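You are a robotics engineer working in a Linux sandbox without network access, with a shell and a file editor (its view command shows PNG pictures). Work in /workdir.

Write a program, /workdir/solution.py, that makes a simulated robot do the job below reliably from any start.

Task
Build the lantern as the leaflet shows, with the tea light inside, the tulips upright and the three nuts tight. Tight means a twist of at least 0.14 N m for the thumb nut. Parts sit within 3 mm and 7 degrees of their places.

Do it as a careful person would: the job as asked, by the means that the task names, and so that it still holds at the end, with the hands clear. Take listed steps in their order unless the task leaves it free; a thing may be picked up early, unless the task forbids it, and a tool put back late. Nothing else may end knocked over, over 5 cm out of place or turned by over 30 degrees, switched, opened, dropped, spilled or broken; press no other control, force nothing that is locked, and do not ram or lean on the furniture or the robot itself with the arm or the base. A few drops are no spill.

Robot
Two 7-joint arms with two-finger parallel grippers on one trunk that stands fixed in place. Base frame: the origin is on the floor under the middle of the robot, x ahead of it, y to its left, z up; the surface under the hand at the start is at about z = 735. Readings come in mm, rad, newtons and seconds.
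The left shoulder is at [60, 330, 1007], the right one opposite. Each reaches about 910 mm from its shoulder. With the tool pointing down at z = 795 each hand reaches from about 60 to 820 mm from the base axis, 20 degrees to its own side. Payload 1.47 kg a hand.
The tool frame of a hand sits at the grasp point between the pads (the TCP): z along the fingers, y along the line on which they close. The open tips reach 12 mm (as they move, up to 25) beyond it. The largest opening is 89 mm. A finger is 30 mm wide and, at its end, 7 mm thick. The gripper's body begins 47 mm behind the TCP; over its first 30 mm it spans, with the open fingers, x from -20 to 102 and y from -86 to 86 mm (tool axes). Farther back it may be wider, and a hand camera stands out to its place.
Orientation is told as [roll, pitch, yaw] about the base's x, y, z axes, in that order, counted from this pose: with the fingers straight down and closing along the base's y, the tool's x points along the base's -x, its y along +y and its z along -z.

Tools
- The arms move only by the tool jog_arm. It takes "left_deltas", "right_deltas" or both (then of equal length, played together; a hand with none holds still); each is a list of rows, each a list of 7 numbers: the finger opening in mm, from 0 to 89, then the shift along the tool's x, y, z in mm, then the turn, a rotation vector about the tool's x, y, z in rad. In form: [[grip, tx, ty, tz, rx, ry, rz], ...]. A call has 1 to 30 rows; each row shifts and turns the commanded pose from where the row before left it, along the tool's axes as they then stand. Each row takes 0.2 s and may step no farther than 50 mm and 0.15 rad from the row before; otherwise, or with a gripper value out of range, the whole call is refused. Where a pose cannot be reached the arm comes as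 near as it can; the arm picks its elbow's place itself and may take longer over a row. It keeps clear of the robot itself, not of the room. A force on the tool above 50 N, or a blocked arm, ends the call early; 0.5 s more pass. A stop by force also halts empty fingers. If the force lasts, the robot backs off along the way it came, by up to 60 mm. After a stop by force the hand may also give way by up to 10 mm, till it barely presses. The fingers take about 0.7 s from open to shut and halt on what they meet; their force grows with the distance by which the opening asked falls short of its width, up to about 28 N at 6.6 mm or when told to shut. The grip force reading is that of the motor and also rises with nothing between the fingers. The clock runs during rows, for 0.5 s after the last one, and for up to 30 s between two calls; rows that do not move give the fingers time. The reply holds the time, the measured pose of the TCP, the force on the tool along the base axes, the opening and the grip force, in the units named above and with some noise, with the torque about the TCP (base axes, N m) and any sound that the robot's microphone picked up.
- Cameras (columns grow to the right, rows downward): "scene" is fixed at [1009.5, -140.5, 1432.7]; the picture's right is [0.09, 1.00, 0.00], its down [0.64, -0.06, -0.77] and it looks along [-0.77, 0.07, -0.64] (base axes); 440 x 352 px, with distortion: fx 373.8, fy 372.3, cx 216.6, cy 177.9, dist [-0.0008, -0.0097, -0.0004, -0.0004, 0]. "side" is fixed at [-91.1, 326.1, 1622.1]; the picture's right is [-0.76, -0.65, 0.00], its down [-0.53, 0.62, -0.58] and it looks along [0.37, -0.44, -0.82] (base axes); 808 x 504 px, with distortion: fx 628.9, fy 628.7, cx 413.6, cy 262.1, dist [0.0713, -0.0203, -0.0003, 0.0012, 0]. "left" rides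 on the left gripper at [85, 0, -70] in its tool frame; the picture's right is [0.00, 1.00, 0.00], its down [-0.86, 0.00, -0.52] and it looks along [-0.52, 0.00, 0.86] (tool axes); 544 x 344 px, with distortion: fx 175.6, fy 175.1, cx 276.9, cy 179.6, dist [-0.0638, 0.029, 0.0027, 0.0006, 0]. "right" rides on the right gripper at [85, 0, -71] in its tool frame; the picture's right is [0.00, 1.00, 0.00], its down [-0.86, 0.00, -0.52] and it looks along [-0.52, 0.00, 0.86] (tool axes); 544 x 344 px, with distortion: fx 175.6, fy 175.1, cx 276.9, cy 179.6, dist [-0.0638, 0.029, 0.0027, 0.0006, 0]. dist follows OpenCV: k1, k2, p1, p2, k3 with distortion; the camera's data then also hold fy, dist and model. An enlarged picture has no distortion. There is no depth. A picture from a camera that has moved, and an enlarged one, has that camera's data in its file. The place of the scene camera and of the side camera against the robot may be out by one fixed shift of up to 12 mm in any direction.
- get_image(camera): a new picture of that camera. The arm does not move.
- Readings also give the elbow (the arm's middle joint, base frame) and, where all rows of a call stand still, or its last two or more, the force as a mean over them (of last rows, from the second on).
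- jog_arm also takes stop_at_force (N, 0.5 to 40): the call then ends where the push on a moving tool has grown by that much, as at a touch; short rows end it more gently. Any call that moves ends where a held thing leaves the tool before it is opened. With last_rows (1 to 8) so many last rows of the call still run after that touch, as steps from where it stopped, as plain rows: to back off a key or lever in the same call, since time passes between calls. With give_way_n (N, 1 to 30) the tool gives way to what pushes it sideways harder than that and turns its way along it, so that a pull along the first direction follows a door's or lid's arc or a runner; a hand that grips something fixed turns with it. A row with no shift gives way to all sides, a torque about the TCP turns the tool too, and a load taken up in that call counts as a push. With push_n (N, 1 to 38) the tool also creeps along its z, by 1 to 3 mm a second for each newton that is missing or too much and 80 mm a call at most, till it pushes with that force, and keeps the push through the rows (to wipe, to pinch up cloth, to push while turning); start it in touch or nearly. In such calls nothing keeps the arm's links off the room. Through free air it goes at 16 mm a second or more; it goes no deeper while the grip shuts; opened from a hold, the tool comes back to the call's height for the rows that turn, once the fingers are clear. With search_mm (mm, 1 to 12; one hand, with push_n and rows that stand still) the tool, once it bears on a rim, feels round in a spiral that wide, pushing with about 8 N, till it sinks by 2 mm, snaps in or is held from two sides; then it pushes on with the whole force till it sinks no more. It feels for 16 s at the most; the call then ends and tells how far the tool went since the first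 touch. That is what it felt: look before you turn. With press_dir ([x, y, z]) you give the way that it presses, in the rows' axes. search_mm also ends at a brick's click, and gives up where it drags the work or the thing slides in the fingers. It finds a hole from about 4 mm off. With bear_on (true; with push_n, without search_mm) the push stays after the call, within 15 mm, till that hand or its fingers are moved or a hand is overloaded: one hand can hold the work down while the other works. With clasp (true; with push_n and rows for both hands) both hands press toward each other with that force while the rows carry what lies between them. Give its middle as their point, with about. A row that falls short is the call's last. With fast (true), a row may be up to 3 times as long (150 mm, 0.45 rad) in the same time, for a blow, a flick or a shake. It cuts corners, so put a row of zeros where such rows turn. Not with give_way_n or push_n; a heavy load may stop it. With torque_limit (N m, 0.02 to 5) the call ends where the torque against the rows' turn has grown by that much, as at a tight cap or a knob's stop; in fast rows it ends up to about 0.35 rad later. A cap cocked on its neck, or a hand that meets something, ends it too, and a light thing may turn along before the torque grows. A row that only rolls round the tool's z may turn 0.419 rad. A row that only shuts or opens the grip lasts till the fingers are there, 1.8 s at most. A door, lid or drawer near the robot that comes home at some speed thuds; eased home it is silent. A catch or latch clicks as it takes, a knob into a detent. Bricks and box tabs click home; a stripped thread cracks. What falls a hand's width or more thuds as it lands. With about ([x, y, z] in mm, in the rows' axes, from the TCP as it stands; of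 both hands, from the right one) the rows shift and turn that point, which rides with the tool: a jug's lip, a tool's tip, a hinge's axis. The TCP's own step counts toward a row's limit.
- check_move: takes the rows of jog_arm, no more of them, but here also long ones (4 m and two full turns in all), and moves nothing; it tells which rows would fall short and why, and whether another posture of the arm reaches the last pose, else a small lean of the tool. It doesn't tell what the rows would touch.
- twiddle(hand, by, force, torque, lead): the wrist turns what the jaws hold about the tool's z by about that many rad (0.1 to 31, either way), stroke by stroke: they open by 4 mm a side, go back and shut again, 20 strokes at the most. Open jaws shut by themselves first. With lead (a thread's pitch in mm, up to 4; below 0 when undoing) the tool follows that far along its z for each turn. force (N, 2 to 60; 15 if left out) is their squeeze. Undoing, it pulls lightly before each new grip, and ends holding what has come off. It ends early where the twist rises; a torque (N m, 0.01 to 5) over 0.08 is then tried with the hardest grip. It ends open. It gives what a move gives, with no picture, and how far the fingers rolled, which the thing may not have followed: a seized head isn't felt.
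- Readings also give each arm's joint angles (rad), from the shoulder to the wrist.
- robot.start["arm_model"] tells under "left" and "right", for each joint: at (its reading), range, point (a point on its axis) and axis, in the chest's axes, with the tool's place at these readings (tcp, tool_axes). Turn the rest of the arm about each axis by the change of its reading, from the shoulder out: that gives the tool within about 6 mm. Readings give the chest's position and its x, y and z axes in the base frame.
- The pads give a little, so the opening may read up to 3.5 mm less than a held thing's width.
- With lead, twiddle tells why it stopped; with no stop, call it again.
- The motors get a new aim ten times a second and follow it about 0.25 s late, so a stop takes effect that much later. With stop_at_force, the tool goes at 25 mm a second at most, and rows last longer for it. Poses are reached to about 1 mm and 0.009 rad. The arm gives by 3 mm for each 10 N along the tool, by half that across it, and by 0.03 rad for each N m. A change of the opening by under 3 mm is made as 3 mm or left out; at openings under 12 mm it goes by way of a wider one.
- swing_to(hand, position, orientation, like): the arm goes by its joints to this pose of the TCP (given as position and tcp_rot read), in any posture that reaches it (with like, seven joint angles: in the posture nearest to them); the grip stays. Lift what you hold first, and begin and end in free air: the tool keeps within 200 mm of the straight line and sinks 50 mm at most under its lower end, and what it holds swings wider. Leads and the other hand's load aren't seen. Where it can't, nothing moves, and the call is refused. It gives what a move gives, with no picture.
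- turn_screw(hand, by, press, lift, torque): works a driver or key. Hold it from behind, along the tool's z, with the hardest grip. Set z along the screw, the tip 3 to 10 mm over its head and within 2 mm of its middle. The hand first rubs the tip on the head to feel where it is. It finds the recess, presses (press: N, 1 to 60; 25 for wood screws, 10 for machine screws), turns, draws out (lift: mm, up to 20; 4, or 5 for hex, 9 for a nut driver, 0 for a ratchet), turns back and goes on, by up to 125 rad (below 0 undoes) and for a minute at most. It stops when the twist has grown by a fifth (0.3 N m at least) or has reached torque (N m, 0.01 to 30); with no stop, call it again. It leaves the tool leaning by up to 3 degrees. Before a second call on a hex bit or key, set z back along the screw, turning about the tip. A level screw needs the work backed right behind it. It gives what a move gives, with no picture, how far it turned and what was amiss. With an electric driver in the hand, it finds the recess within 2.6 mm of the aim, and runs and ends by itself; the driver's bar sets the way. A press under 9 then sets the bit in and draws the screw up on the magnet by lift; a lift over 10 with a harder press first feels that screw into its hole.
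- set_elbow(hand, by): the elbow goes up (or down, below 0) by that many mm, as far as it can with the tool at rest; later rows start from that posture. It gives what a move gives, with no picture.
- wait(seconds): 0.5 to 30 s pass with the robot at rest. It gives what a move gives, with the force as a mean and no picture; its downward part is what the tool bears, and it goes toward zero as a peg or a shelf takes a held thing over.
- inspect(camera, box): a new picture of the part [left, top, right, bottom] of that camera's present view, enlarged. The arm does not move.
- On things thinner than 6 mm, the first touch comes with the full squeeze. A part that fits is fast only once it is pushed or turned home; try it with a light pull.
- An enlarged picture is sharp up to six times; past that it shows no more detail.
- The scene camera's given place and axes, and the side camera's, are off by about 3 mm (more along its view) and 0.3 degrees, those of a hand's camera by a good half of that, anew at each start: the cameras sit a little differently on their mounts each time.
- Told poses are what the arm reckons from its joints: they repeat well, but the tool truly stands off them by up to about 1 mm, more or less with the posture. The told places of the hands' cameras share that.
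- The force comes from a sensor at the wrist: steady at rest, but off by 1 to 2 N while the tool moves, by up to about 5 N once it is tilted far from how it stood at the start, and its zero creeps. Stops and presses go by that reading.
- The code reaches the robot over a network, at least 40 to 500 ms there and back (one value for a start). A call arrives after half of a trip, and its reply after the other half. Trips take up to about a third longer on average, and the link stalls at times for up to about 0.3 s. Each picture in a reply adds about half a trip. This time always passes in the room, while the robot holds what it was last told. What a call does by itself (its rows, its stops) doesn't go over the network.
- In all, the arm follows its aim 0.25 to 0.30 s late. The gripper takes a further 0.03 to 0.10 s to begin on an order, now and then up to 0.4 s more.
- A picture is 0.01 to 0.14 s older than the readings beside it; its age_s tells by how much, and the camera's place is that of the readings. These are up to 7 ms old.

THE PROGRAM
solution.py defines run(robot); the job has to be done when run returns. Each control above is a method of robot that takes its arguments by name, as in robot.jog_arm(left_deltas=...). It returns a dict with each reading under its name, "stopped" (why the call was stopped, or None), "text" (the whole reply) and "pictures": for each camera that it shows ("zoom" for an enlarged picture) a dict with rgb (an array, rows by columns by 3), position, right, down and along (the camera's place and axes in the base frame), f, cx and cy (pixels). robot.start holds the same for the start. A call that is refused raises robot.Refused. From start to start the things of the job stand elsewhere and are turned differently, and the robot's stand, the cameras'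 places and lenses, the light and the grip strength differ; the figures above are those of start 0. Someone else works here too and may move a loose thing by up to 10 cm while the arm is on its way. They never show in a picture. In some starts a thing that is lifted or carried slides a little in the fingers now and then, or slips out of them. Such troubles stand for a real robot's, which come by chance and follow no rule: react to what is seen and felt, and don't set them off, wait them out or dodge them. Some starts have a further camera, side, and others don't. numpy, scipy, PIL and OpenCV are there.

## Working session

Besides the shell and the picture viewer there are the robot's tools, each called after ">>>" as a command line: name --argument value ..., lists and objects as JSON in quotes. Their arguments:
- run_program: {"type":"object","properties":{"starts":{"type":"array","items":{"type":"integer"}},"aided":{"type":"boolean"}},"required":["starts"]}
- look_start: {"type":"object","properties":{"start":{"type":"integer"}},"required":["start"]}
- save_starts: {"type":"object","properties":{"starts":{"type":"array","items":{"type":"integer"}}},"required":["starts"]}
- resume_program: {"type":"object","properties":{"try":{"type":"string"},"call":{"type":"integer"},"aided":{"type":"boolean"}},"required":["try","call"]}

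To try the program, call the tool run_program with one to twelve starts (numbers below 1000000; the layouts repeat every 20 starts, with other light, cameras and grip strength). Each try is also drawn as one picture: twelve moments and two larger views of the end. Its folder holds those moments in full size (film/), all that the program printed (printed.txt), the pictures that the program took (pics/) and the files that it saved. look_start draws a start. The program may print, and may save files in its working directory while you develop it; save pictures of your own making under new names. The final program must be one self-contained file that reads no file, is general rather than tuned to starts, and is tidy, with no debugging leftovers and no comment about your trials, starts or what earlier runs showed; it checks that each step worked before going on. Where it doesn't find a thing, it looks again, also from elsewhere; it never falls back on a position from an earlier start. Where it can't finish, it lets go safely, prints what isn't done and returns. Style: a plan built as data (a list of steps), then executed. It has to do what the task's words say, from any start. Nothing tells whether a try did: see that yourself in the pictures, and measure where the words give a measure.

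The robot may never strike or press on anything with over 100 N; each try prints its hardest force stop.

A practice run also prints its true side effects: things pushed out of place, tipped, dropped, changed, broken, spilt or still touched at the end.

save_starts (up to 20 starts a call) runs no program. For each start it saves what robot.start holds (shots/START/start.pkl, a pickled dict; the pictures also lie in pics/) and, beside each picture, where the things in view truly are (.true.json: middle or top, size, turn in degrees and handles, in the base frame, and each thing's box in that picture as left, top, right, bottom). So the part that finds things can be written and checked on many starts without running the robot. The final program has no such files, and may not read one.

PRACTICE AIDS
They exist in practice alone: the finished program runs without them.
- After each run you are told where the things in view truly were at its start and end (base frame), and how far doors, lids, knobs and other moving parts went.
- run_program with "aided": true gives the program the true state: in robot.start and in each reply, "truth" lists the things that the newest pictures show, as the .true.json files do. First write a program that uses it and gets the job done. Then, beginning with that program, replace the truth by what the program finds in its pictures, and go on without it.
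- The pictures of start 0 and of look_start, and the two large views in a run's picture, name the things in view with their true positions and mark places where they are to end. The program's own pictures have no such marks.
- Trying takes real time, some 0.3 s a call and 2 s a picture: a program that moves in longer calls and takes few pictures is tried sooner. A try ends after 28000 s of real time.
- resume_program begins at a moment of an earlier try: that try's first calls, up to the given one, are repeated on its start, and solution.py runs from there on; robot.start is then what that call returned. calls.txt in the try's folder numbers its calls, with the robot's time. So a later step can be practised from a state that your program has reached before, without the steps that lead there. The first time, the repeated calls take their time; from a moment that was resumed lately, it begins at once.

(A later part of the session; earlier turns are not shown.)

```bash
cd /workdir; cat src/20_vision.py src/25_bench.py
```

```text
# ------------------------------------------------------------------ vision

def sample(image, uv):
    uv = np.asarray(uv, np.float32)
    return cv2.remap(image, uv[..., 0], uv[..., 1], cv2.INTER_LINEAR,
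                     borderMode=cv2.BORDER_REPLICATE)


def hull(points):
    return cv2.convexHull(np.float32(points).reshape(-1, 2))[:, 0]


def patches(mask):
    """The outlines of a mask's patches, leaving out holes and specks."""
    contours, _ = cv2.findContours(np.uint8(mask), cv2.RETR_LIST, cv2.CHAIN_APPROX_SIMPLE)
    return [contour for contour in contours if cv2.contourArea(contour, oriented=True) < -25]


def likeness(a, b):
    """The share that the convex hulls of two sets of pixels have in common."""
    a, b = hull(a), hull(b)
    common = max(cv2.intersectConvexConvex(a, b)[0], 0.0)
    return common / max(cv2.contourArea(a) + cv2.contourArea(b) - common, 1.0)


class View:
    """One picture with its camera; hand cameras also know the fingers in it."""

    def __init__(self, picture, tool=None, opening=None, mount=STILL):
        self.rgb = np.asarray(picture["rgb"], np.float32)
        self.focal = np.array([picture["f"], picture.get("fy", picture["f"])])
        self.middle = np.array([picture["cx"], picture["cy"]]) - 0.5
        self.lens = np.asarray(picture.get("dist", np.zeros(5)), float)
        axes = np.column_stack([picture[k] for k in ("right", "down", "along")])
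        self.told = shift(picture["position"]) @ twist(rotation_vector(axes))
        self.pose = self.told @ mount
        self.tool, self.opening = tool, opening
        self.evidence = {}

    @property
    def eye(self):
        return self.pose[:3, 3]

    def project(self, points):
        p = (np.asarray(points, float) - self.eye) @ self.pose[:3, :3]
        x, y = np.moveaxis(p[..., :2] / np.maximum(p[..., 2:], 1.0), -1, 0)
        k1, k2, p1, p2, k3 = self.lens
        r2 = np.minimum(x * x + y * y, 9.0)
        radial = 1 + r2 * (k1 + r2 * (k2 + r2 * k3))
        bent = np.stack([x * radial + 2 * p1 * x * y + p2 * (r2 + 2 * x * x),
                         y * radial + 2 * p2 * x * y + p1 * (r2 + 2 * y * y)], -1)
        return bent * self.focal + self.middle

    def on_level(self, pixel, z):
        """Where the ray through a pixel meets the height z."""
        seen = ((np.asarray(pixel, float) - self.middle) / self.focal).reshape(1, 1, 2)
        ray = self.pose[:3, :3] @ np.append(cv2.undistortPoints(seen, np.eye(3), self.lens), 1)
        return self.eye + ray * (z - self.eye[2]) / ray[2]

    def pixels_per_mm(self, point):
        return self.focal[0] / max((point - self.eye) @ self.pose[:3, 2], 1.0)

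    def shows(self, points):
        """Which points lie in the picture and not behind the gripper."""
        uv = self.project(points)
        shown = np.all((uv > 3) & (uv < np.array(self.rgb.shape[1::-1]) - 4), -1)
        if self.tool is not None:
            eye = apply(inverse(self.tool), self.eye)
            rays = apply(inverse(self.tool), points) - eye + 1e-9
            for low, high in gripper_boxes(self.opening)[:-1]:
                a, b = (low - eye) / rays, (high - eye) / rays
                enter, leave = np.minimum(a, b).max(-1), np.maximum(a, b).min(-1)
                shown &= (enter > leave) | (enter > 1) | (leave < 0)
        return shown

    @cached_property
    def masks(self):
        """Where the picture has each colour; the board's green tells the light."""
        def shades(rgb):
            return cv2.split(cv2.cvtColor(np.float32(rgb / 255), cv2.COLOR_RGB2HSV))

        smooth = cv2.GaussianBlur(self.rgb, (0, 0), 0.8)
        hue, depth, light = shades(smooth)
        green = (abs(hue - 135) < 50) & (abs(depth - 0.26) < 0.14) & (light > 0.1)
        if green.mean() > 0.05:
            hue, depth, light = shades(smooth * BOARD_GREEN / np.median(smooth[green], 0))
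        even = cv2.morphologyEx(light, cv2.MORPH_GRADIENT, np.ones((3, 3))) < 0.08
        spot = np.ones([int(26 * self.focal[0] / (self.eye[2] - TABLE))] * 2)
        masks = {
            "glint": (depth < 0.3) & (cv2.morphologyEx(light, cv2.MORPH_TOPHAT, spot) > 0.06)
            & (light > 0.7),
            "green": (abs(hue - 135) < 35) & (depth > 0.12) & (light > 0.15),
            "brass": (abs(hue - 66) < 29) & (depth > 0.3) | (abs(hue - 30) < 15) & (depth > 0.6),
            "blue": (abs(hue - 222) < 28) & (depth > 0.3) & (light > 0.12),
            "white": cv2.dilate(np.uint8((depth < 0.2) & (light > 0.55) & even), np.ones((2, 2))),
            "dark": ((abs(hue - 135) > 50) | (depth < 0.08)) & (depth < 0.35) & (light < 0.45)}
        for colour, mask in masks.items():
            masks[colour] = cv2.medianBlur(np.uint8(mask), 3 if colour == "white" else 5)
        for outline in patches(masks["blue"]):
            cv2.fillConvexPoly(masks["blue"], cv2.convexHull(outline), 1)
        masks["blue"] &= ~masks["green"]
        for colour in ("brass", "blue", "dark"):
            cv2.drawContours(masks[colour], patches(masks[colour]), -1, 1, cv2.FILLED)
        return masks

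    def gather_evidence(self):
        """Per colour and pixel: up to 1 for a new part's being there, down to -1 against it."""
        masks = self.masks
        signs = {"brass": np.maximum(masks["brass"], masks["glint"] / 2), "blue": masks["blue"],
                 "white": masks["white"], "dark": masks["dark"]}
        for colour, sign in signs.items():
            evidence = np.where(sign > 0, sign, -0.4 - 0.6 * masks["green"])
            self.evidence[colour] = np.pad(np.float32(evidence)[1:-1, 1:-1], 1)

    def silhouette(self, points, margin=0):
        outline = np.int32(np.rint(hull(np.clip(self.project(points), -5000, 5000))))
        mask = cv2.fillConvexPoly(np.zeros(self.rgb.shape[:2], np.uint8), outline, 1)
        return cv2.polylines(mask, [outline], True, 1, 1 + 2 * margin) > 0

    def explain(self, colour, points):
        """Strikes out the pixels that a known thing accounts for."""
        inside = self.silhouette(points, 2)
        for shade, evidence in self.evidence.items():
            evidence[inside & ((evidence < 1) | (shade == colour))] = -0.12

    def weigh(self, colour, points):
        """Pixels for and against a thing, all of its pixels, and the colour's share round it."""
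        evidence = self.evidence[colour]
        inside = evidence[self.silhouette(points)]
        fringe = evidence[self.silhouette(points, 5) & ~self.silhouette(points, 2)]
        spill = fringe.clip(0).sum() / max(len(fringe), 1)
        return np.sum(inside > 0), -inside[inside < 0].sum(), len(inside), spill

    def outline(self, edges, pose, count):
        """Evenly spread points on the visible edges, their pixels and normals."""
        rays = apply(inverse(pose), self.eye) - edges[:, 0:3]
        first, second = ((edges[:, k:k + 3] * rays).sum(1) > 0 for k in (6, 9))
        edges = edges[np.where(edges[:, 12] > 0, first | second, first ^ second)]
        edges = edges[self.shows(apply(pose, edges[:, 0:3]))]
        points = apply(pose, edges[:, 0:3])
        uv = self.project(points)
        along = self.project(points + edges[:, 3:6] @ pose[:3, :3].T) - uv
        if len(points) > count:
            run = np.cumsum(np.linalg.norm(along, axis=1))
            pick = np.searchsorted(run, (np.arange(count) + 0.5) * run[-1] / count)
            points, uv, along = points[pick], uv[pick], along[pick]
        return points, uv, unit(along[:, ::-1] * [1, -1])

    def edge_offsets(self, uv, normals, reach):
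        """How far along each normal the picture has an edge, and how clearly."""
        span = int(reach) + 4
        steps = np.arange(-span, span + 1)
        lines = uv[:, None] + steps[:, None] * normals[:, None]
        along = (normals[:, ::-1] * [1, -1])[:, None]
        strips = np.array([sample(self.rgb, lines + k * along) for k in (-2, -1, 0, 1, 2)])
        across = np.linalg.norm(gaussian_filter1d(strips.mean(0), 1.0, 1, order=1), axis=2)
        slant = np.linalg.norm(gaussian_filter1d(strips[3:].mean(0) - strips[:2].mean(0), 1.0, 1),
                               axis=2) / 3
        left, mid, right = across[:, :-2], across[:, 1:-1], across[:, 2:]
        steps = steps[1:-1]
        peak = (mid >= left) & (mid > right) & (np.abs(steps) <= reach)
        strength = np.maximum(mid - slant[:, 1:-1], 0) * peak
        best = np.argmax(np.sqrt(strength) * np.exp(-(steps / reach) ** 2), 1)
        a, b, c, strength = (v[np.arange(len(uv)), best] for v in (left, mid, right, strength))
        fine = np.clip(0.5 * (a - c) / np.minimum(a - 2 * b + c, -1e-6), -0.5, 0.5)
        return steps[best] + fine, strength ** 2 / (strength ** 2 + EDGE_CONTRAST ** 2)

    def edge_field(self, scale):
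        """Edge directions (doubled angles) of the picture shrunk by a scale."""
        small = cv2.resize(self.rgb, None, fx=scale, fy=scale, interpolation=cv2.INTER_AREA)
        small = cv2.GaussianBlur(small, (0, 0), 0.7)
        gx, gy = (cv2.Scharr(small, cv2.CV_32F, k, 1 - k) / 32 for k in (1, 0))
        xx, yy, xy = (gx * gx).sum(2), (gy * gy).sum(2), (gx * gy).sum(2)
        energy = 0.5 * (xx + yy + cv2.dilate(xx + yy, np.ones((3, 3))))
        return np.stack([xx - yy, 2 * xy]) / (energy + (1.5 * EDGE_CONTRAST) ** 2)


def best(fits, count=None):
    """The best of some (score, pose) pairs, or a list of the best few."""
    ranked = sorted(fits, key=lambda fit: -fit[0])
    return ranked[:count] if count else ranked[0]


def sweep(view, edges, poses, middle, reach, grain):
    """Slides each pose over the picture to where it fits best; gives (score, pose) pairs."""
    centres = [apply(pose, middle) for pose in poses]
    density = view.pixels_per_mm(np.mean(centres, 0))
    scale = min(1.0, 1 / (density * grain))
    span = max(1, int(reach * density * scale))
    padded = np.pad(view.edge_field(scale), [(0, 0), (span, span + 2), (span, span + 2)])
    windows = sliding_window_view(padded, (2 * span + 1, 2 * span + 1), (1, 2))
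    found = []
    for pose, centre in zip(poses, centres):
        _, uv, n = view.outline(edges, pose, 160)
        u, v = np.rint((uv + 0.5) * scale - 0.5).astype(int).T
        doubled = np.float32([n[:, 0] ** 2 - n[:, 1] ** 2, 2 * n[:, 0] * n[:, 1]])
        scores = np.tensordot(doubled, windows[:, v, u], 2) / max(len(uv), 20)
        row, column = np.unravel_index(scores.argmax(), scores.shape)
        pixel = view.project(centre) + np.array([column - span, row - span]) / scale
        found.append((float(scores.max()), shift(view.on_level(pixel, centre[2]) - centre) @ pose))
    return found


def crossing(views, sightings):
    """The point nearest to the rays from the cameras through the sightings."""
    rays = [unit(point - view.eye) for view, point in zip(views, sightings)]
    across = [1.001 * np.eye(3) - np.outer(ray, ray) for ray in rays]
    return np.linalg.solve(sum(across), sum(a @ point for a, point in zip(across, sightings)))


def edge_equations(view, edges, pose, reach):
    """Per edge point: place, direction and size of its misfit (mm), and weight."""
    points, uv, normals = view.outline(edges, pose, 400)
    if len(points) < 10:
        return np.zeros((0, 3)), np.zeros((0, 3)), np.zeros(0), np.zeros(0)
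    slope = np.stack([((view.project(points + 0.1 * axis) - uv) * normals).sum(1) / 0.1
                      for axis in (X, Y, Z)], 1)
    density = np.linalg.norm(slope, axis=1)
    reach = max(2.0, reach * np.median(density))
    offsets, clarity = view.edge_offsets(uv, normals, reach)
    weights = clarity / (1 + (2.5 * offsets / reach) ** 2) ** 2
    return points, unit(slope), offsets / density, weights / len(points)


def refine(views, edges, pose, middle, freedom, axes=STILL, reach=2.0):
    """Fits a pose to the edges in the views; gives (share of edges met, pose).

    freedom tells how far the pose may well be off, along (mm) and about
    (degrees) the given axes.
    """
    sigma = np.r_[freedom[:3], np.radians(freedom[3:])]
    frame, moved, score = axes[:3, :3], np.zeros(6), 0.0
    for window in np.geomspace(reach, 0.5, 8).tolist() + [0.5] * 3:
        centre = apply(pose, middle)
        normal, pull, score = np.diag(sigma ** -2), -moved / sigma ** 2, 0.0
        for view in views:
            points, ways, misfit, weights = edge_equations(view, edges, pose, window)
            rows = np.hstack([ways @ frame, np.cross(points - centre, ways) @ frame])
            weighted = rows.T * weights / FIT_NOISE ** 2
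            normal, pull = normal + weighted @ rows, pull + weighted @ misfit
            score += weights.sum() / len(views)
        step = np.linalg.solve(normal, pull)
        moved += step
        pose = shift(frame @ step[:3]) @ about(centre, twist(frame @ step[3:])) @ pose
    return score, pose


def match(views, kind, guesses, reach, grain):
    slid = [sweep(view, kind.edges, guesses, kind.middle, reach, grain) for view in views]
    fits = []
    for pairs in sorted(zip(*slid), key=lambda pairs: -sum(score for score, _ in pairs))[:5]:
        middles = [apply(pose, kind.middle) for _, pose in pairs]
        pose = shift(crossing(views, middles) - middles[0]) @ pairs[0][1]
        freedom = [5, 5, 5, 10, 10, 10 if kind.period else FIXED]
        fits.append(refine(views, kind.edges, pose, kind.middle, freedom, pose, 2 * grain))
    return best(fits)


def locate(views, kind, guesses, reach):
    """Finds a part near one of the guessed poses in views from two sides: (score, pose)."""
    fit = match(views, kind, guesses, reach, 0.4 + kind.size / 80)
    tips = np.arange(-2, 3) / kind.size
    rolls = np.arange(-1, 2) / kind.radius if kind.period else [0]
    for step in (4.5, 2.5, 1.2):
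        nudged = [fit[1] @ about(kind.middle, twist(step * np.array(nudge)))
                  for nudge in product(tips, tips, rolls)]
        fit = best([fit, match(views, kind, nudged, 2 + step, 0.2 + step / 8)])
    return fit


def locate_held(view, kind, pose, hold):
    """Finds a held part that may have slid down or sagged between the pads: (score, pose)."""
    pivot = (pose @ hold.frame)[:3, 3]
    x, y, _ = (apply(pose, kind.middle) - pivot) @ view.tool[:3, :3]
    sag = 30 if abs(x) > 6 else 8 if abs(y) > 6 else 0
    axis = 0 if abs(y) > 6 else 1
    edges = kind.marks if hold is kind.holds[0] else kind.edges
    slides = np.arange(-4, kind.height - hold.frame[2, 3] + hold.overlap, 0.7)
    guesses = [raised(about(pivot, turn(view.tool[:3, axis], tip)) @ pose, -slide)
               for slide, tip in product(slides, np.arange(-sag, sag + 0.1, 1.0))]
    freedom = [0.5, 0.5, 2, 0.3, 0.3, 2 if kind.period else FIXED]
    freedom[3 + axis] += sag / 10
    return best(refine([view], edges, guess, kind.middle, freedom, view.tool, 0.8)
                for _, guess in best(sweep(view, edges, guesses, kind.middle, 1.2, 0.4), 4))


def cover(views, kind, seeds):
    """The pose in which a part covers most of its colour, found by trial and error."""
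    chance, count = np.random.default_rng(0), 1500
< truncated lines 290-300 >
...le(view.evidence[kind.colour], uv).mean(1)
        fittest = np.repeat(np.argsort(-scores)[:count // 6], 6)
        spots, turns = spots[fittest], turns[fittest]
    return shift(spots[0]) @ twist(turns[0].as_rotvec()) @ shift(-kind.middle)


def colour_share(views, kind, pose):
    """How much of a part's outline is filled with its colour, and how much of its fringe."""
    counts = [view.weigh(kind.colour, apply(pose, kind.shell)) for view in views]
    pro, con, _, spill = np.mean(counts, 0)
    return pro / (pro + con + 10), spill


def lies_there(view, part):
    """Whether a part still shows where it was measured."""
    kind = part.kind
    view.gather_evidence()
    score, pose = refine([view], kind.edges, part.pose, kind.middle, [2, 2, 0.5, 1, 1, 1])
    share, _ = colour_share([view], kind, pose)
    log('last look', score, share, apply(pose, kind.middle) - part.middle, keep=(kind.name, part.pose))
    return score * share ** 2 > 0.11 and distance(apply(pose, kind.middle), part.middle) < 3.5


def tulip_up(views, kind, pose):
    """A panel's pose, turned so that the green leaves are at its foot."""
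    def green(pose):
        leaves = apply(pose, list(product((-11, -9, -7, 7, 9, 11), [0], range(18, 29, 2))))
        rgb = np.vstack([sample(view.rgb, view.project(leaves[None]))[0] for view in views]) + 5
        return np.mean(rgb[:, 1] / rgb.sum(1))

    return max(pose, pose @ kind.flip, key=green)


def fit_mount(views, sightings):
    """The camera's error on its mount, and the true place of a point seen in all views."""
    rays = [unit(apply(inverse(view.pose), point)) for view, point in zip(views, sightings)]

    def errors(x):
        mount = shift(x[3:6]) @ twist(x[6:] / 1000)
        misses = [np.cross(ray, apply(inverse(view.told @ mount), x[:3]))
                  for view, ray in zip(views, rays)]
        return np.r_[np.ravel(misses) / 0.15, x[3:6] / 1.5, x[6:] / 3.0]

    x = least_squares(errors, np.r_[sightings[0], np.zeros(6)], loss="soft_l1", f_scale=2.0).x
    return shift(x[3:6]) @ twist(x[6:] / 1000), x[:3]


# --------------------------------------------------------------- the bench

class Bench:
    """What is known of the board and of the things on and beside it."""

    def __init__(self):
        self.top = TABLE + BOARD_THICKNESS
        self.board, self.half = None, None
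        self.lantern = None
        self.loose, self.fitted, self.holders, self.refuted = [], [], [], []

    @property
    def skyline(self):
        """The height of the lantern's top as it stands."""
        return max([self.top + LONG_ROD] + [part.points[:, 2].max() for part in self.fitted])

    def lifted(self, kind, pose):
        """The pose, raised till the part clears all that stands on the board."""
        return raised(pose, max(0, self.skyline + max(CARRY, kind.bite) - apply(pose, kind.points)[:, 2].min()))

    def aloft(self, tool):
        """The tool's pose, raised till the empty fingers clear all that stands on the board."""
        return raised(tool, max(0, self.skyline + CRUISE - tool[2, 3]))

    def find_board(self, views):
        """Fits a rectangle round the green in the views, with its x across and away."""
        corners = []
        for view in views:
            green = [hull(outline) for outline in patches(view.masks["green"])]
            largest = max(map(cv2.contourArea, green), default=0)
            corners += [view.on_level(pixel, self.top)[:2] for outline in green
                        if cv2.contourArea(outline) > 0.08 * largest for pixel in outline]
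        if not corners:
            raise Trouble("the board is not to be seen")
        centre, sides, yaw = cv2.minAreaRect(np.float32(corners))
        self.board = shift(centre, self.top) @ turn(Z, wrap(yaw + 90 * (sides[0] > sides[1]), 180))
        self.half = np.sort(sides) / 2

    def overhang(self, points):
        """How far the points lie outside the board; below 0 on it."""
        return (abs(apply(inverse(self.board), points)[..., :2]) - self.half).max(-1)

    def across(self, point):
        """How far a point lies to the left of the board's middle."""
        return apply(inverse(self.board), point)[1]

    def ground(self, points, margin=0.0):
        return self.top - BOARD_THICKNESS * (self.overhang(points) > margin)

    def rested(self, kind, stance, view, pixel):
        """The pose of a part that lies in this stance with its middle seen at a pixel."""
        stance = stance @ shift(-kind.middle)
        points = apply(stance, kind.edges[:, :3])
        spot = view.on_level(pixel, self.top - points[:, 2].min())
        height = (self.ground(spot + points, -4.0) - points[:, 2]).max()
        return shift(view.on_level(pixel, height)) @ stance

    def recognise(self, view, outline, kind):
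        """The poses in which a part that lies as usual would make this patch of colour."""
        pixel, fits = cv2.minAreaRect(outline)[0], []
        for upright in (True, False):
            poses = [self.rested(kind, stance, view, pixel) for stance in kind.attitudes
                     if (stance[2, 2] > 0.999) == upright]
            alike = [(likeness(outline, view.project(apply(pose, kind.shell))), pose) for pose in poses]
            alike = [(share, pose) for share, pose in best(alike, 30) if share > 0.25]
            if alike:
                shares, poses = zip(*alike)
                slid = sweep(view, kind.edges, poses, kind.middle, 5 + kind.size / 4, 1.0)
                fits.append(best((share * score, pose) for share, (score, pose) in zip(shares, slid)))
        return [pose for _, pose in fits]

    def search(self, views, view, outline, kind):
        """The pose in which a part that lies anyhow would make this patch of colour."""
        pixel = cv2.minAreaRect(outline)[0]
        seeds = [view.on_level(pixel, self.top + height) for height in range(0, 130, 10)]
        views = [other for other in views if other.shows(seeds[2])]
        return [locate(views, kind, [cover(views, kind, seeds)], 6)[1]] if len(views) > 1 else []

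    def scan(self, view, kind):
        """The places where the edges of an upright, round part show best, whatever its colour."""
        steps = [np.arange(-half - TABLE_MARGIN, half + TABLE_MARGIN, 30) for half in self.half]
        spots = filter(self.within_bounds, apply(self.board, list(product(*steps, [0]))))
        poses = [shift(spot[:2], self.ground(spot)) for spot in spots if view.shows(spot)]
        fits = sweep(view, kind.edges, poses, kind.middle, 20, 1.0) if poses else []
        whole = [(score, pose) for score, pose in fits if view.shows(apply(pose, kind.body)).all()]
        return [pose for _, pose in best(whole, 10)]

    def judge(self, views, kind, pose):
        """A supposed part, with how well its edges and its colour show in the views."""
        views = [view for view in views if view.shows(apply(pose, kind.body)).mean() > 0.7]
        if not views:
            return Part(kind, pose, 0)
        freedom = [3, 3, 1, 1, 1, 3 if kind.period else FIXED]
        score, pose = refine(views, kind.edges, pose, kind.middle, freedom, reach=3.0)
        share, spill = colour_share(views, kind, pose)
        doubts = sum(other.kind is kind and distance(other.middle, apply(pose, kind.middle)) < 15
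                     for other in self.refuted)
        return Part(kind, pose, score * (1 - spill) * share ** 2 * 0.6 ** doubts)

    def is_new(self, views, part):
        """Whether a part shows where no known one does, and can lie there."""
        counts = [view.weigh(part.kind.colour, apply(part.pose, part.kind.shell)) for view in views]
        return (self.bears(part) and not any(other.contains(part.middle) for other in self.loose)
                and any(pro > 0.4 * size for pro, _, size, _ in counts))

    def clues(self, views, kind):
        """The unexplained patches of a kind's colour and about its size, the largest first."""
        found = []
        for view in views:
            for outline in patches(view.evidence[kind.colour] > 0):
                spot = view.on_level(cv2.minAreaRect(outline)[0], self.top + 15)
                share = cv2.contourArea(outline) / (kind.size * view.pixels_per_mm(spot)) ** 2
                if 0.1 < share < 5 and self.within_bounds(spot):
                    found.append((share, (view, outline)))
        return [clue for _, clue in best(found, 99)]

    def discount(self, views, parts):
        """Strikes the base and some known parts out of the views."""
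        for view in views:
            view.gather_evidence()
            view.explain("dark", apply(self.lantern, BASE[BASE[:, 2] < 20, :3]))
            for part in parts:
                view.explain(part.kind.colour, part.points)

    def pinpoint(self, views, part):
        """Fits a part to close views of where it was thought to lie; tells whether it is there."""
        def merit(fit):
            return fit[0] * colour_share(views, kind, fit[1])[0] ** 2

        kind = part.kind
        self.discount(views, [other for other in self.loose + self.fitted if other.upright
                              and distance(other.middle, part.middle) > 0.5 * kind.size])
        guesses = [shift(part.middle) @ stance @ shift(-kind.middle) for stance in kind.attitudes]
        reach = 8 + kind.size / 3
        fits = [locate(views, kind, [pose for pose in guesses if pose[2, 2] > 0.999], reach)]
        if merit(fits[0]) < 0.3 or fits[0][1][2, 2] < 0.99 or not part.upright:
            fits.append(locate(views, kind, [part.pose] + guesses, reach))
            fits += [locate(views, kind, [cover(views, kind, [part.middle + up * Z])], 8)
                     for up in (0, 15)]
        score, pose = max(fits, key=merit)
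        share, _ = colour_share(views, kind, pose)
        if kind.sheet:
            pose = tulip_up(views, kind, pose)
        elif kind.reversible and pose[2, 2] < 0:
            pose = pose @ kind.flip
        found = self.settled(Part(kind, pose))
        log('measure', kind.name, score, share, pose, 'moved', found.middle - part.middle, true_offset(kind, found.pose), keep=(kind.name, part.pose, pose))
        if score < 0.28 or share < 0.45 or not self.bears(found):
            return False
        part.pose = found.pose
        return True

    def settled(self, part):
        """The part, made level if it stands or lies nearly so."""
        kind, pose = part.kind, part.pose
        face, floor = pose[:3, 1] * np.sign(pose[2, 1]), self.ground(part.middle)
        if angle(pose[:3, 2], Z) < (1.5 if kind is RING else 7 if kind.sheet else 5):
            pivot = (pose @ kind.holds[0].frame)[:3, 3]
            pose = about(pivot, align(pose[:3, 2], Z)) @ pose
        elif kind.sheet and angle(face, Z) < 10 and part.middle[2] < floor + 4:
            pose = about(part.middle, align(face, Z)) @ pose
            pose = raised(pose, floor + 1 - part.middle[2])
        elif not kind.period:
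            pose = pose @ turn(Z, heading(pose[2, :2]))
        elif kind is POST and part.middle[2] < floor + 12:
            pose = pose @ turn(Z, wrap(heading(pose[2, :2]), 30))
        return Part(kind, pose)

    def take_stock(self, views):
        """Finds the loose parts in the views: the plain ones first, fallen ones last."""
        self.discount(views, self.fitted)
        supposed, self.loose = [self.judge(views, part.kind, part.pose) for part in self.loose], []
        for least in (0.25, 0.18, 0.08):
            for kind in filter(self.lacks, KINDS):
                clues = self.clues(views, kind)
                poses = [pose for clue in clues for pose in self.recognise(*clue, kind)]
                if least < 0.2:
                    poses += [pose for clue in clues[:5] for pose in self.search(views, *clue, kind)]
                elif not kind.period:
                    poses += [pose for view in views for pose in self.scan(view, kind)]
                supposed += [self.judge(views, kind, pose) for pose in poses]
            for part in sorted(supposed, key=lambda part: -part.merit):
                if part.merit > least and self.lacks(part.kind) and self.is_new(views, part):
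                    self.loose.append(part)
                    for view in views:
                        view.explain(part.kind.colour, part.points)
        return supposed  #DEV

    def bears(self, part):
        """Whether a loose part could rest where it is, on the bench or on the lantern."""
        highest = LONG_ROD + 10 if self.on_lantern(part) else 20
        return (self.within_bounds(part.middle) and -8 < self.headroom(part.points, -4.0) < highest
                and not any(other.contains(part.middle) for other in self.fitted))

    def lacks(self, kind):
        return sum(part.kind is kind for part in self.loose + self.fitted) < KINDS[kind]

    def confirm(self, part):
        """Forgets whatever else was thought to lie where this part is."""
        self.loose[:] = [other for other in self.loose
                         if other is part or not part.contains(other.middle)]

    def on_lantern(self, part):
        return distance(part.middle[:2], self.lantern[:2, 3]) < 100

    def within_bounds(self, point):
        x, y, _ = apply(inverse(self.board), point)
        return -self.half[0] - 55 < x < self.half[0] + 25 and abs(y) < self.half[1] + TABLE_MARGIN

    def obstacles(self, part, near, strays=True):
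        """Points on all that stands near a place, but for the given part."""
        leaflet = [(self.half[0] + 3 + 0.6 * max(0, z - 30), y, z)
                   for z in range(0, 240, 15) for y in range(-300, 400, 15)]
        others = [other for other in self.loose
                  if other is not part and (strays or not self.on_lantern(other))]
        points = np.vstack([apply(self.lantern, BASE_AND_JIG), apply(self.board, leaflet),
                            *(other.points for other in others + self.fitted if other is not part),
                            *(other.holder for other in others), *self.holders])
        return points[np.linalg.norm(points - near, axis=1) < 330]

    def free_spot(self, part, shoulder):
        """A roomy place on the board, near the part and handy for an arm."""
        def worth(spot):
            obstacles = self.obstacles(part, spot)
            gaps = np.linalg.norm((obstacles - spot)[:, :2], axis=1) - (obstacles - spot)[:, 2] / 4
            room = min(gaps.min(initial=999), 25 - self.overhang(spot), part.kind.size + 70)
            stretch = max(0.0, abs(distance(spot[:2], shoulder[:2]) - 450) - 130)
            return room - distance(spot, part.middle) / 20 - stretch / 2

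        steps = [np.arange(part.kind.size + 5 - half, half - part.kind.size, 20) for half in self.half]
        return max(apply(self.board, list(product(*steps, [0]))), key=worth)

    def headroom(self, points, margin=2.0):
        return float((points[:, 2] - self.ground(points, margin)).min())
```

```bash
cd /workdir; cat src/30_hand.py src/40_moves.py
```

```text
# ------------------------------------------------------------------- hands

@dataclass
class Load:
    """What a hand holds: the part as it lay, its pose in the tool's frame, and its width."""

    part: Part
    hold: Hold
    held: np.ndarray
    width: float


class Hand:
    """One arm with its gripper and camera."""

    def __init__(self, robot, name):
        self.robot, self.name = robot, name
        self.side = 1 if name == "left" else -1
        self.yaw = 180 - 90 * self.side
        self.model = {k: np.array(v) for k, v in robot.start["arm_model"][name].items()}
        self.chest = shift(robot.start["chest position"])
        self.shoulder = apply(self.chest, self.model["point"][0])
        self.mount, self.lantern = STILL, None
        self.load = None
        self.reading = robot.start
        self.aim, self.grip = self.pose, min(self.opening, WIDE_OPEN)
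        self.wide = View(robot.get_image(camera=name)["pictures"][name])
        self.camera = inverse(self.pose) @ self.wide.told

    @property
    def pose(self):
        rotation = Rotation.from_euler("xyz", self.reading[self.name + "_tcp_rot"])
        position = self.reading[self.name + "_position"]
        return shift(position) @ twist(rotation.as_rotvec()) @ FINGERS_DOWN

    @property
    def opening(self):
        return float(self.reading[self.name + "_width"])

    @property
    def force(self):
        return np.array(self.reading[self.name + "_force"], float)

    @property
    def facing(self):
        return heading(self.aim[:3, 1]) - 90

    @property
    def downward(self):
        """The way down, in the axes of the rows."""
        return (-self.aim[2, :3]).tolist()

    def note(self, reply):
        """Takes in a reply, and follows the robot where it has reset its aim."""
        self.reading = reply
        error = inverse(self.aim) @ self.pose
        if (reply["stopped"] or np.linalg.norm(error[:3, 3]) > 4
                or np.linalg.norm(rotation_vector(error)) > 0.03):
            self.aim = self.pose
        if self.load and self.opening < max(self.load.width - 9, 0.4 * self.load.width):
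            self.load = None
            raise Trouble("it slipped out of the fingers")
        return reply["stopped"]

    def placing(self, pose):
        """The tool's pose that gives the held part this pose."""
        return pose @ inverse(self.load.held)

    def above(self, pose):
        """How far the held part is above a pose."""
        return (self.pose @ self.load.held)[2, 3] - pose[2, 3]

    def forward(self, joints):
        """The tool's pose and the elbow's place at the given joint angles."""
        model, chain = self.model, [self.chest]
        for point, axis, change in zip(model["point"], unit(model["axis"]), joints - model["at"]):
            chain.append(chain[-1] @ about(point, twist(axis * change)))
        tool = shift(model["tcp"])
        tool[:3, :3] = model["tool_axes"].T
        return chain[-1] @ tool, apply(chain[3], model["point"][3])

    def posture(self, pose):
        """Joint angles for a pose with the elbow up and tucked in, or None."""
        def errors(joints):
            tool, elbow = self.forward(joints)
            jut = max(0.0, self.side * (elbow[1] - self.shoulder[1]) + ELBOW_TUCK)
            return np.r_[tool[:3, 3] - pose[:3, 3], 100 * rotation_vector(tool @ inverse(pose)),
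                         0.05 * jut, 0.5 * joints[2]]

        cramped = distance(apply(pose, -150 * Z)[:2], self.shoulder[:2] * [1, -1]) < 270
        if cramped or not 200 < distance(apply(pose, -WRIST * Z), self.shoulder) < 730:
            return None
        low, high = self.model["range"].T + [[0.12], [-0.12]]
        low[1:4], high[2] = (-1.3, -0.8, 0.7), 0.8
        bearing = heading(apply(pose, -WRIST * Z) - self.shoulder)
        roll = wrap(heading(pose[:3, 1]) + 90 - bearing)
        first = [-self.side * np.radians(bearing), 0.0, 0.0, 2.0, 0.0, 1.2, np.radians(roll)]
        first[6] *= self.side
        fit = least_squares(errors, np.clip(first, low + 0.01, high - 0.01), bounds=(low, high),
                            max_nfev=40, ftol=1e-4)
        jutting = self.side * self.forward(fit.x)[1][1] > max(340, self.side * pose[1, 3])
        return None if jutting or np.linalg.norm(fit.fun[:6]) > 1.0 else fit.x

    def reaches(self, *poses):
        return all(self.posture(pose) is not None for pose in poses)

    def swing(self, pose):
        """Goes by the joints, which also puts the elbow back where it belongs."""
        joints = self.posture(pose)
        if joints is None:
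            raise OutOfReach("the place is out of reach")
        angles = Rotation.from_matrix((pose @ FINGERS_DOWN)[:3, :3]).as_euler("xyz")
        try:
            reply = self.robot.swing_to(hand=self.name, position=pose[:3, 3].tolist(),
                                        orientation=angles.tolist(), like=joints.tolist())
        except self.robot.Refused as refusal:
            raise OutOfReach(f"the arm cannot swing there ({refusal})") from None
        self.aim = pose
        if self.note(reply):
            raise Trouble(reply["stopped"])

    def rows_to(self, pose, pace):
        step = inverse(self.aim) @ pose
        spin = rotation_vector(step)
        count = int(np.ceil(max(np.linalg.norm(step[:3, 3]) / pace, np.linalg.norm(spin) / 0.13, 1)))
        rows = [[self.grip, *(step[:3, 3] @ twist(spin * k / count)[:3, :3] / count), *spin / count]
                for k in range(count)]
        self.aim = pose
        return rows

    def still(self, count):
        return [[self.grip, 0, 0, 0, 0, 0, 0]] * count

    def jog(self, rows, **options):
        """Plays rows; tells why they were stopped, or None."""
        for first in range(0, len(rows), 30):
            deltas = {self.name + "_deltas": np.array(rows[first:first + 30], float).tolist()}
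            if self.note(self.robot.jog_arm(**deltas, **options)):
                return self.reading["stopped"]
        return None

    def move(self, *poses, pace=40.0):
        """Goes through free air along straight lines."""
        stopped = self.jog([row for pose in poses for row in self.rows_to(pose, pace) + self.still(1)])
        if stopped or distance(self.pose[:3, 3], poses[-1][:3, 3]) > 5:
            raise Trouble(stopped or "the arm fell short")

    def feel(self, pose, force, pace=1.0):
        """Goes toward a pose until it touches something; tells whether it did."""
        return bool(self.jog(self.rows_to(pose, pace), stop_at_force=force))

        self.grip = float(np.clip(opening, 0, WIDE_OPEN))
        self.jog(self.still(2))

    def scrape_shut(self, width):
        """Shuts the fingers so that their tips graze the board at this width."""
        stance = attitude(self.aim)
        self.feel(raised(self.aim, -10), 3, 0.7)
        log('floor', self.pose, self.force)
        growth = (fingertip(self.opening) - fingertip(width)) * stance[2, 2]
        self.move(shift(self.pose[:3, 3] + (growth - 0.8) * Z) @ stance)
        self.set_grip(width - 8)
        if self.opening > width - 5:
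            self.set_grip(0)

    def twiddle(self, **options):
        """Turns what is between the fingers; tells why it was stopped, or None."""
        stopped = self.note(self.robot.twiddle(hand=self.name, **options))
        self.aim, self.grip = self.pose, self.opening
        return stopped

    def look(self, point=None, radius=None):
        """A picture: the whole view, or enlarged on a ball round a point."""
        self.note(self.robot.wait(seconds=0.6))
        if point is None:
            reply, camera = self.robot.get_image(camera=self.name), self.name
        else:
            self.wide.pose = self.pose @ self.camera
            ray = unit(point - self.wide.eye)
            across = unit(np.cross(self.wide.pose[:3, 1], ray))
            rim = radius * np.array([across, np.cross(ray, across)])
            uv = self.wide.project(point + np.vstack([rim, -rim]))
            size = np.array(self.wide.rgb.shape[1::-1], float)
            half = size / 2 * np.clip((np.ptp(uv, axis=0) / size).max(), 1 / 6, 0.9)
            centre = np.clip((uv.min(0) + uv.max(0)) / 2, half, size - half)
            box = [int(v) for v in np.r_[centre - half, centre + half]]
            reply, camera = self.robot.inspect(camera=self.name, box=box), "zoom"
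        return View(reply["pictures"][camera], self.pose, self.opening, self.mount)

    def viewpoint(self, point, stance, slant, away):
        """The tool pose that has a point so far from the camera, so far off the tool's z."""
        ray = turn(Y, -slant)[:3, 2]
        return shift(point) @ stance @ shift(-self.camera[:3, 3] - away * ray)

    def peer(self, eyes, point, radius):
        """Looks at a ball from the first of some places that can be reached."""
        yaws = sorted(range(0, 360, 30),
                      key=lambda yaw: abs(wrap(yaw - self.facing)) + 0.8 * abs(yaw - 180))
        for eye, yaw in product(eyes, yaws):
            pose = shift(eye) @ pointing(yaw) @ shift(-self.camera[:3, 3])
            x, _, z = (point - eye) @ pose[:3, :3]
            if -0.8 < (x - radius) / z and (x + radius) / z < 0.22:
                with suppress(OutOfReach):
                    self.swing(pose)
                    return self.look(point, radius)
        raise OutOfReach("the camera cannot get a view of it")

    def settle(self, pose):
        """Goes to a pose and takes out what the arm is off by."""
        self.move(pose)
        for _ in range(3):
            self.jog(self.still(1))
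            error = pose[:3, 3] - self.pose[:3, 3]
            if np.linalg.norm(error[:2]) < 0.6:
                break
            self.jog(self.rows_to(shift(error) @ self.aim, 10))


# --------------------------------------------------------- choosing a grip

FINGER_ROOMS, RELEASE_ROOM, FLOOR_GAP = (20.0, 10.0), 12.0, 1.2
HOPELESS = 35.0
DRAG = Hold(STILL, 0, 0)


@dataclass(frozen=True, eq=False)
class Move:
    """One way to take a part somewhere; the grip is the tool's pose in the part's frame."""

    cost: float
    hand: Hand
    hold: Hold
    opening: float
    grip: np.ndarray
    origin: np.ndarray
    fitting: bool
    goal: np.ndarray = None

    def approach(self, bench, kind):
        """The tool's poses on its way in: aloft, just short of the part, and round it."""
        nearest = apply(inverse(self.grip), kind.points)[:, 2].min()
        tool = self.origin @ self.grip
        near = tool @ shift(0, 0, nearest - fingertip(self.hold.width) - 18)
        return bench.aloft(near), near, tool

    def resembles(self, other):
        """At how many of its two ends the hand stands much as in the other move."""
        ends = zip((self.origin, self.goal), (other.origin, other.goal))
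        changes = [inverse(a @ self.grip) @ b @ other.grip for a, b in ends]
        return sum(self.hand is other.hand and np.trace(change) > 3.7
                   and np.linalg.norm(change[:3, 3]) < 20 for change in changes)


def cheapest(moves):
    return sorted(moves, key=lambda move: move.cost)


class Planner:
    """Weighs the ways to take a part from where it lies to where it should go."""

    def __init__(self, bench, crew, part, seat, tried):
        self.bench, self.crew, self.tried = bench, crew, tried
        self.part, self.kind, self.seat = part, part.kind, seat
        self.hands = [hand for hand in crew if hand.side * bench.across(part.middle) > -200]

    def strain(self, hand, tool):
        """How awkward a pose is; the wrist should not stand out beside the board."""
        bench, arm = self.bench, apply(tool, -WRIST * Z) - hand.shoulder
        roll = wrap(heading(tool[:3, 1]) + 90 - heading(arm)) + 35 * hand.side
        tip, wrist = (abs(bench.across(apply(tool, -back * Z))) for back in (0, WRIST))
        terms = [angle(tool[:3, 2], -Z) / 30, roll / 130, (np.linalg.norm(arm[:2]) - 430) / 200,
                 max(0.0, wrist - max(tip, bench.half[1])) / 15]
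        return float(np.square(terms).sum())

    def crowding(self, tool, opening, obstacles):
        gap = clearance(tool, opening, obstacles)
        low = self.bench.headroom(apply(tool, gripper_points(opening))) < -0.1
        return np.inf if low or gap < 1.5 else max(0.0, 10 - gap) / 4

    def stances(self, fitting):
        """(cost, hold, the part's pose, the tool's pose) for each way to pinch the part."""
        found = {}
        for (rank, hold), pose in product(enumerate(self.kind.holds), self.part.likes):
            for lean in range(-180, 180, 15):
                tool = pose @ hold.tool(lean)
                if tool[2, 2] < -0.45 and (abs(lean) in hold.leans or not fitting):
                    balance = distance(hold.frame[:3, 3], self.kind.middle) / 30
                    cost = rank / 4 + abs(lean) / 15 if fitting else balance
                    found[tuple(np.round([*tool.flat, *pose[:, 2]], 2))] = cost, hold, pose, tool
        return found.values()

    def off_floor(self, hold, tool):
        """Gives (cost, pose) for the tool, shifted till its tips clear the floor and still bite."""
        low = np.clip(-4 * tool[2, 0], -1, 1)
        for aside in (0, -7, 7):
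            pose = tool @ shift(aside, 0, 0)
            corner = pose[:3, :3] @ [PAD * low + aside * abs(low), 0, hold.overlap]
            lack = -self.bench.headroom(apply(pose, gripper_points(hold.width)))
            spare = -corner[2] - lack - 0.9
            share = max(0.0, lack + min(FLOOR_GAP, spare / 2)) / -corner[2]
            if spare >= 0:
                yield share + abs(aside) / 10, shift(-share * corner) @ pose

    def picks(self, fitting):
        """The ways to take the part up, the easiest first."""
        obstacles = np.vstack([self.bench.obstacles(self.part, self.part.middle), self.part.points])
        found = []
        for cost, hold, pose, centred in self.stances(fitting):
            for room, (extra, tool) in product(FINGER_ROOMS, self.off_floor(hold, centred)):
                opening = min(hold.width + room, WIDE_OPEN)
                extra += self.crowding(tool, opening, obstacles)
                if extra < np.inf:
                    found += [Move(cost + extra + self.strain(hand, tool), hand, hold, opening,
                                   inverse(pose) @ tool, pose, fitting) for hand in self.hands]
                if extra < 1.5:
                    break
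        return cheapest(found)

    def choose(self, picks, goals, least):
        """The easiest move under a cost whose two ends are clear and within reach, or None."""
        choice = None
        for pick in picks:
            way_in = pick.approach(self.bench, self.kind)
            if pick.cost + 0.3 >= least or not pick.hand.reaches(*way_in):
                continue
            moves = [replace(pick, goal=goal,
                             cost=pick.cost + cost + self.strain(pick.hand, goal @ pick.grip))
                     for cost, goal in goals(pick)]
            for move in cheapest(moves)[:16]:
                cost = move.cost + 1.5 * sum(map(move.resembles, self.tried))
                if cost < least:
                    obstacles = self.bench.obstacles(self.part, move.goal[:3, 3], strays=False)
                    cost += self.crowding(move.goal @ move.grip, move.hold.release, obstacles)
                over = self.bench.lifted(self.kind, move.goal)
                if cost < least and move.hand.reaches(over @ move.grip, move.goal @ move.grip):
                    choice, least = replace(move, cost=cost), 0.9 * cost
        return choice

    def best(self):
        """The better of going straight to the seat and of taking a new grip first, or None."""
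        direct = self.to_seat()
        gain = direct.cost - (20 if self.kind.sheet else 4) if direct else HOPELESS
        return (self.to_rest(gain) if gain > 1 else None) or direct or self.to_open()

    def to_seat(self):
        """A move that takes the part straight to its seat."""
        def goals(pick):
            return [(short / 30, raised(pick.hand.lantern @ self.seat @ spin, short))
                    for spin, short in product(self.kind.spins, pick.hold.short)]

        return self.choose(self.picks(fitting=True), goals, HOPELESS)

    def outlook(self, spot, bearing):
        """How hard a sheet will be to fit once it lies flat there, its top that way."""
        pose = shift(spot + Z) @ turn(Z, bearing + 90) @ turn(X, 90) @ shift(-self.kind.middle)
        bench = copy(self.bench)
        bench.loose = [part for part in bench.loose if part is not self.part]
        move = Planner(bench, self.crew, Part(self.kind, pose), self.seat, self.tried).to_seat()
        return max(0.0, move.cost - 12) if move else 10

    def to_rest(self, least):
        """A move that leaves the part in a free place on the board, on its foot if it can."""
        kind = self.kind
        nearer = min(self.crew, key=lambda hand: distance(hand.shoulder, self.part.middle))
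        spot = self.bench.free_spot(self.part, nearer.shoulder)
        outlooks = [self.outlook(spot, bearing) if kind.sheet else 0 for bearing in range(0, 360, 30)]

        def goals(pick):
            for lean, roll in product(range(-60, 61, 15), (0, -30, 30) if kind.sheet else (0,)):
                stance = turn(X, roll) @ pointing(0, lean) @ inverse(pick.grip)
                stance = attitude(stance) @ shift(-kind.middle)
                up = stance[:3, 1] * np.sign(stance[2, 1]) if kind.sheet else stance[:3, 2]
                tilt = round(angle(up, Z))
                hang = -apply(stance, kind.edges[:, :3])[:, 2].min()
                tips = -apply(stance @ pick.grip, gripper_points(pick.hold.width))[:, 2].min()
                drop = max(0.0, tips - hang)
                if drop < 15 and (tilt <= kind.steady or tilt % 90 == 0 and not kind.sheet):
                    cost = drop / 4 + tilt / (30 if tilt < 90 else 10)
                    for yaw in turned(360, 30):
                        goal = shift(spot + (hang + drop) * Z) @ yaw @ stance
                        yield cost + outlooks[round(heading(goal[:3, 2]) / 30)], goal

        return self.choose(self.picks(fitting=False), goals, least)

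    def to_open(self):
        """A move that drags a hemmed-in part toward free room, under the shut finger tips."""
        part, bench = self.part, self.bench
        obstacles = bench.obstacles(part, part.middle)
        picks, goals = [], []
        for hand, yaw, lean in product(self.hands, range(0, 360, 30), (0, -20, 20, 40)):
            tool = shift(part.middle + 12 * Z) @ pointing(yaw, lean) @ shift(0, 0, -fingertip(0))
            cost = self.crowding(tool, 0, obstacles) + self.strain(hand, tool)
            picks.append(Move(cost, hand, DRAG, 0, inverse(part.pose) @ tool, part.pose, False))
        for step in 60 * np.pad(polygon(18), [(0, 0), (0, 1)]):
            gaps = [cdist(part.points + share * step, obstacles).min(1) for share in (0.3, 0.6, 1)]
            away = distance(part.middle + step, bench.lantern[:3, 3])
            cost = (30 * np.exp(-np.array(gaps) / 8).mean() + max(0.0, 250 - away) / 20
                    + max(0.0, bench.overhang(part.middle + step) + 25) / 3)
            goals.append((cost, shift(step) @ part.pose))
        return self.choose(cheapest(picks), lambda pick: goals, HOPELESS)
```

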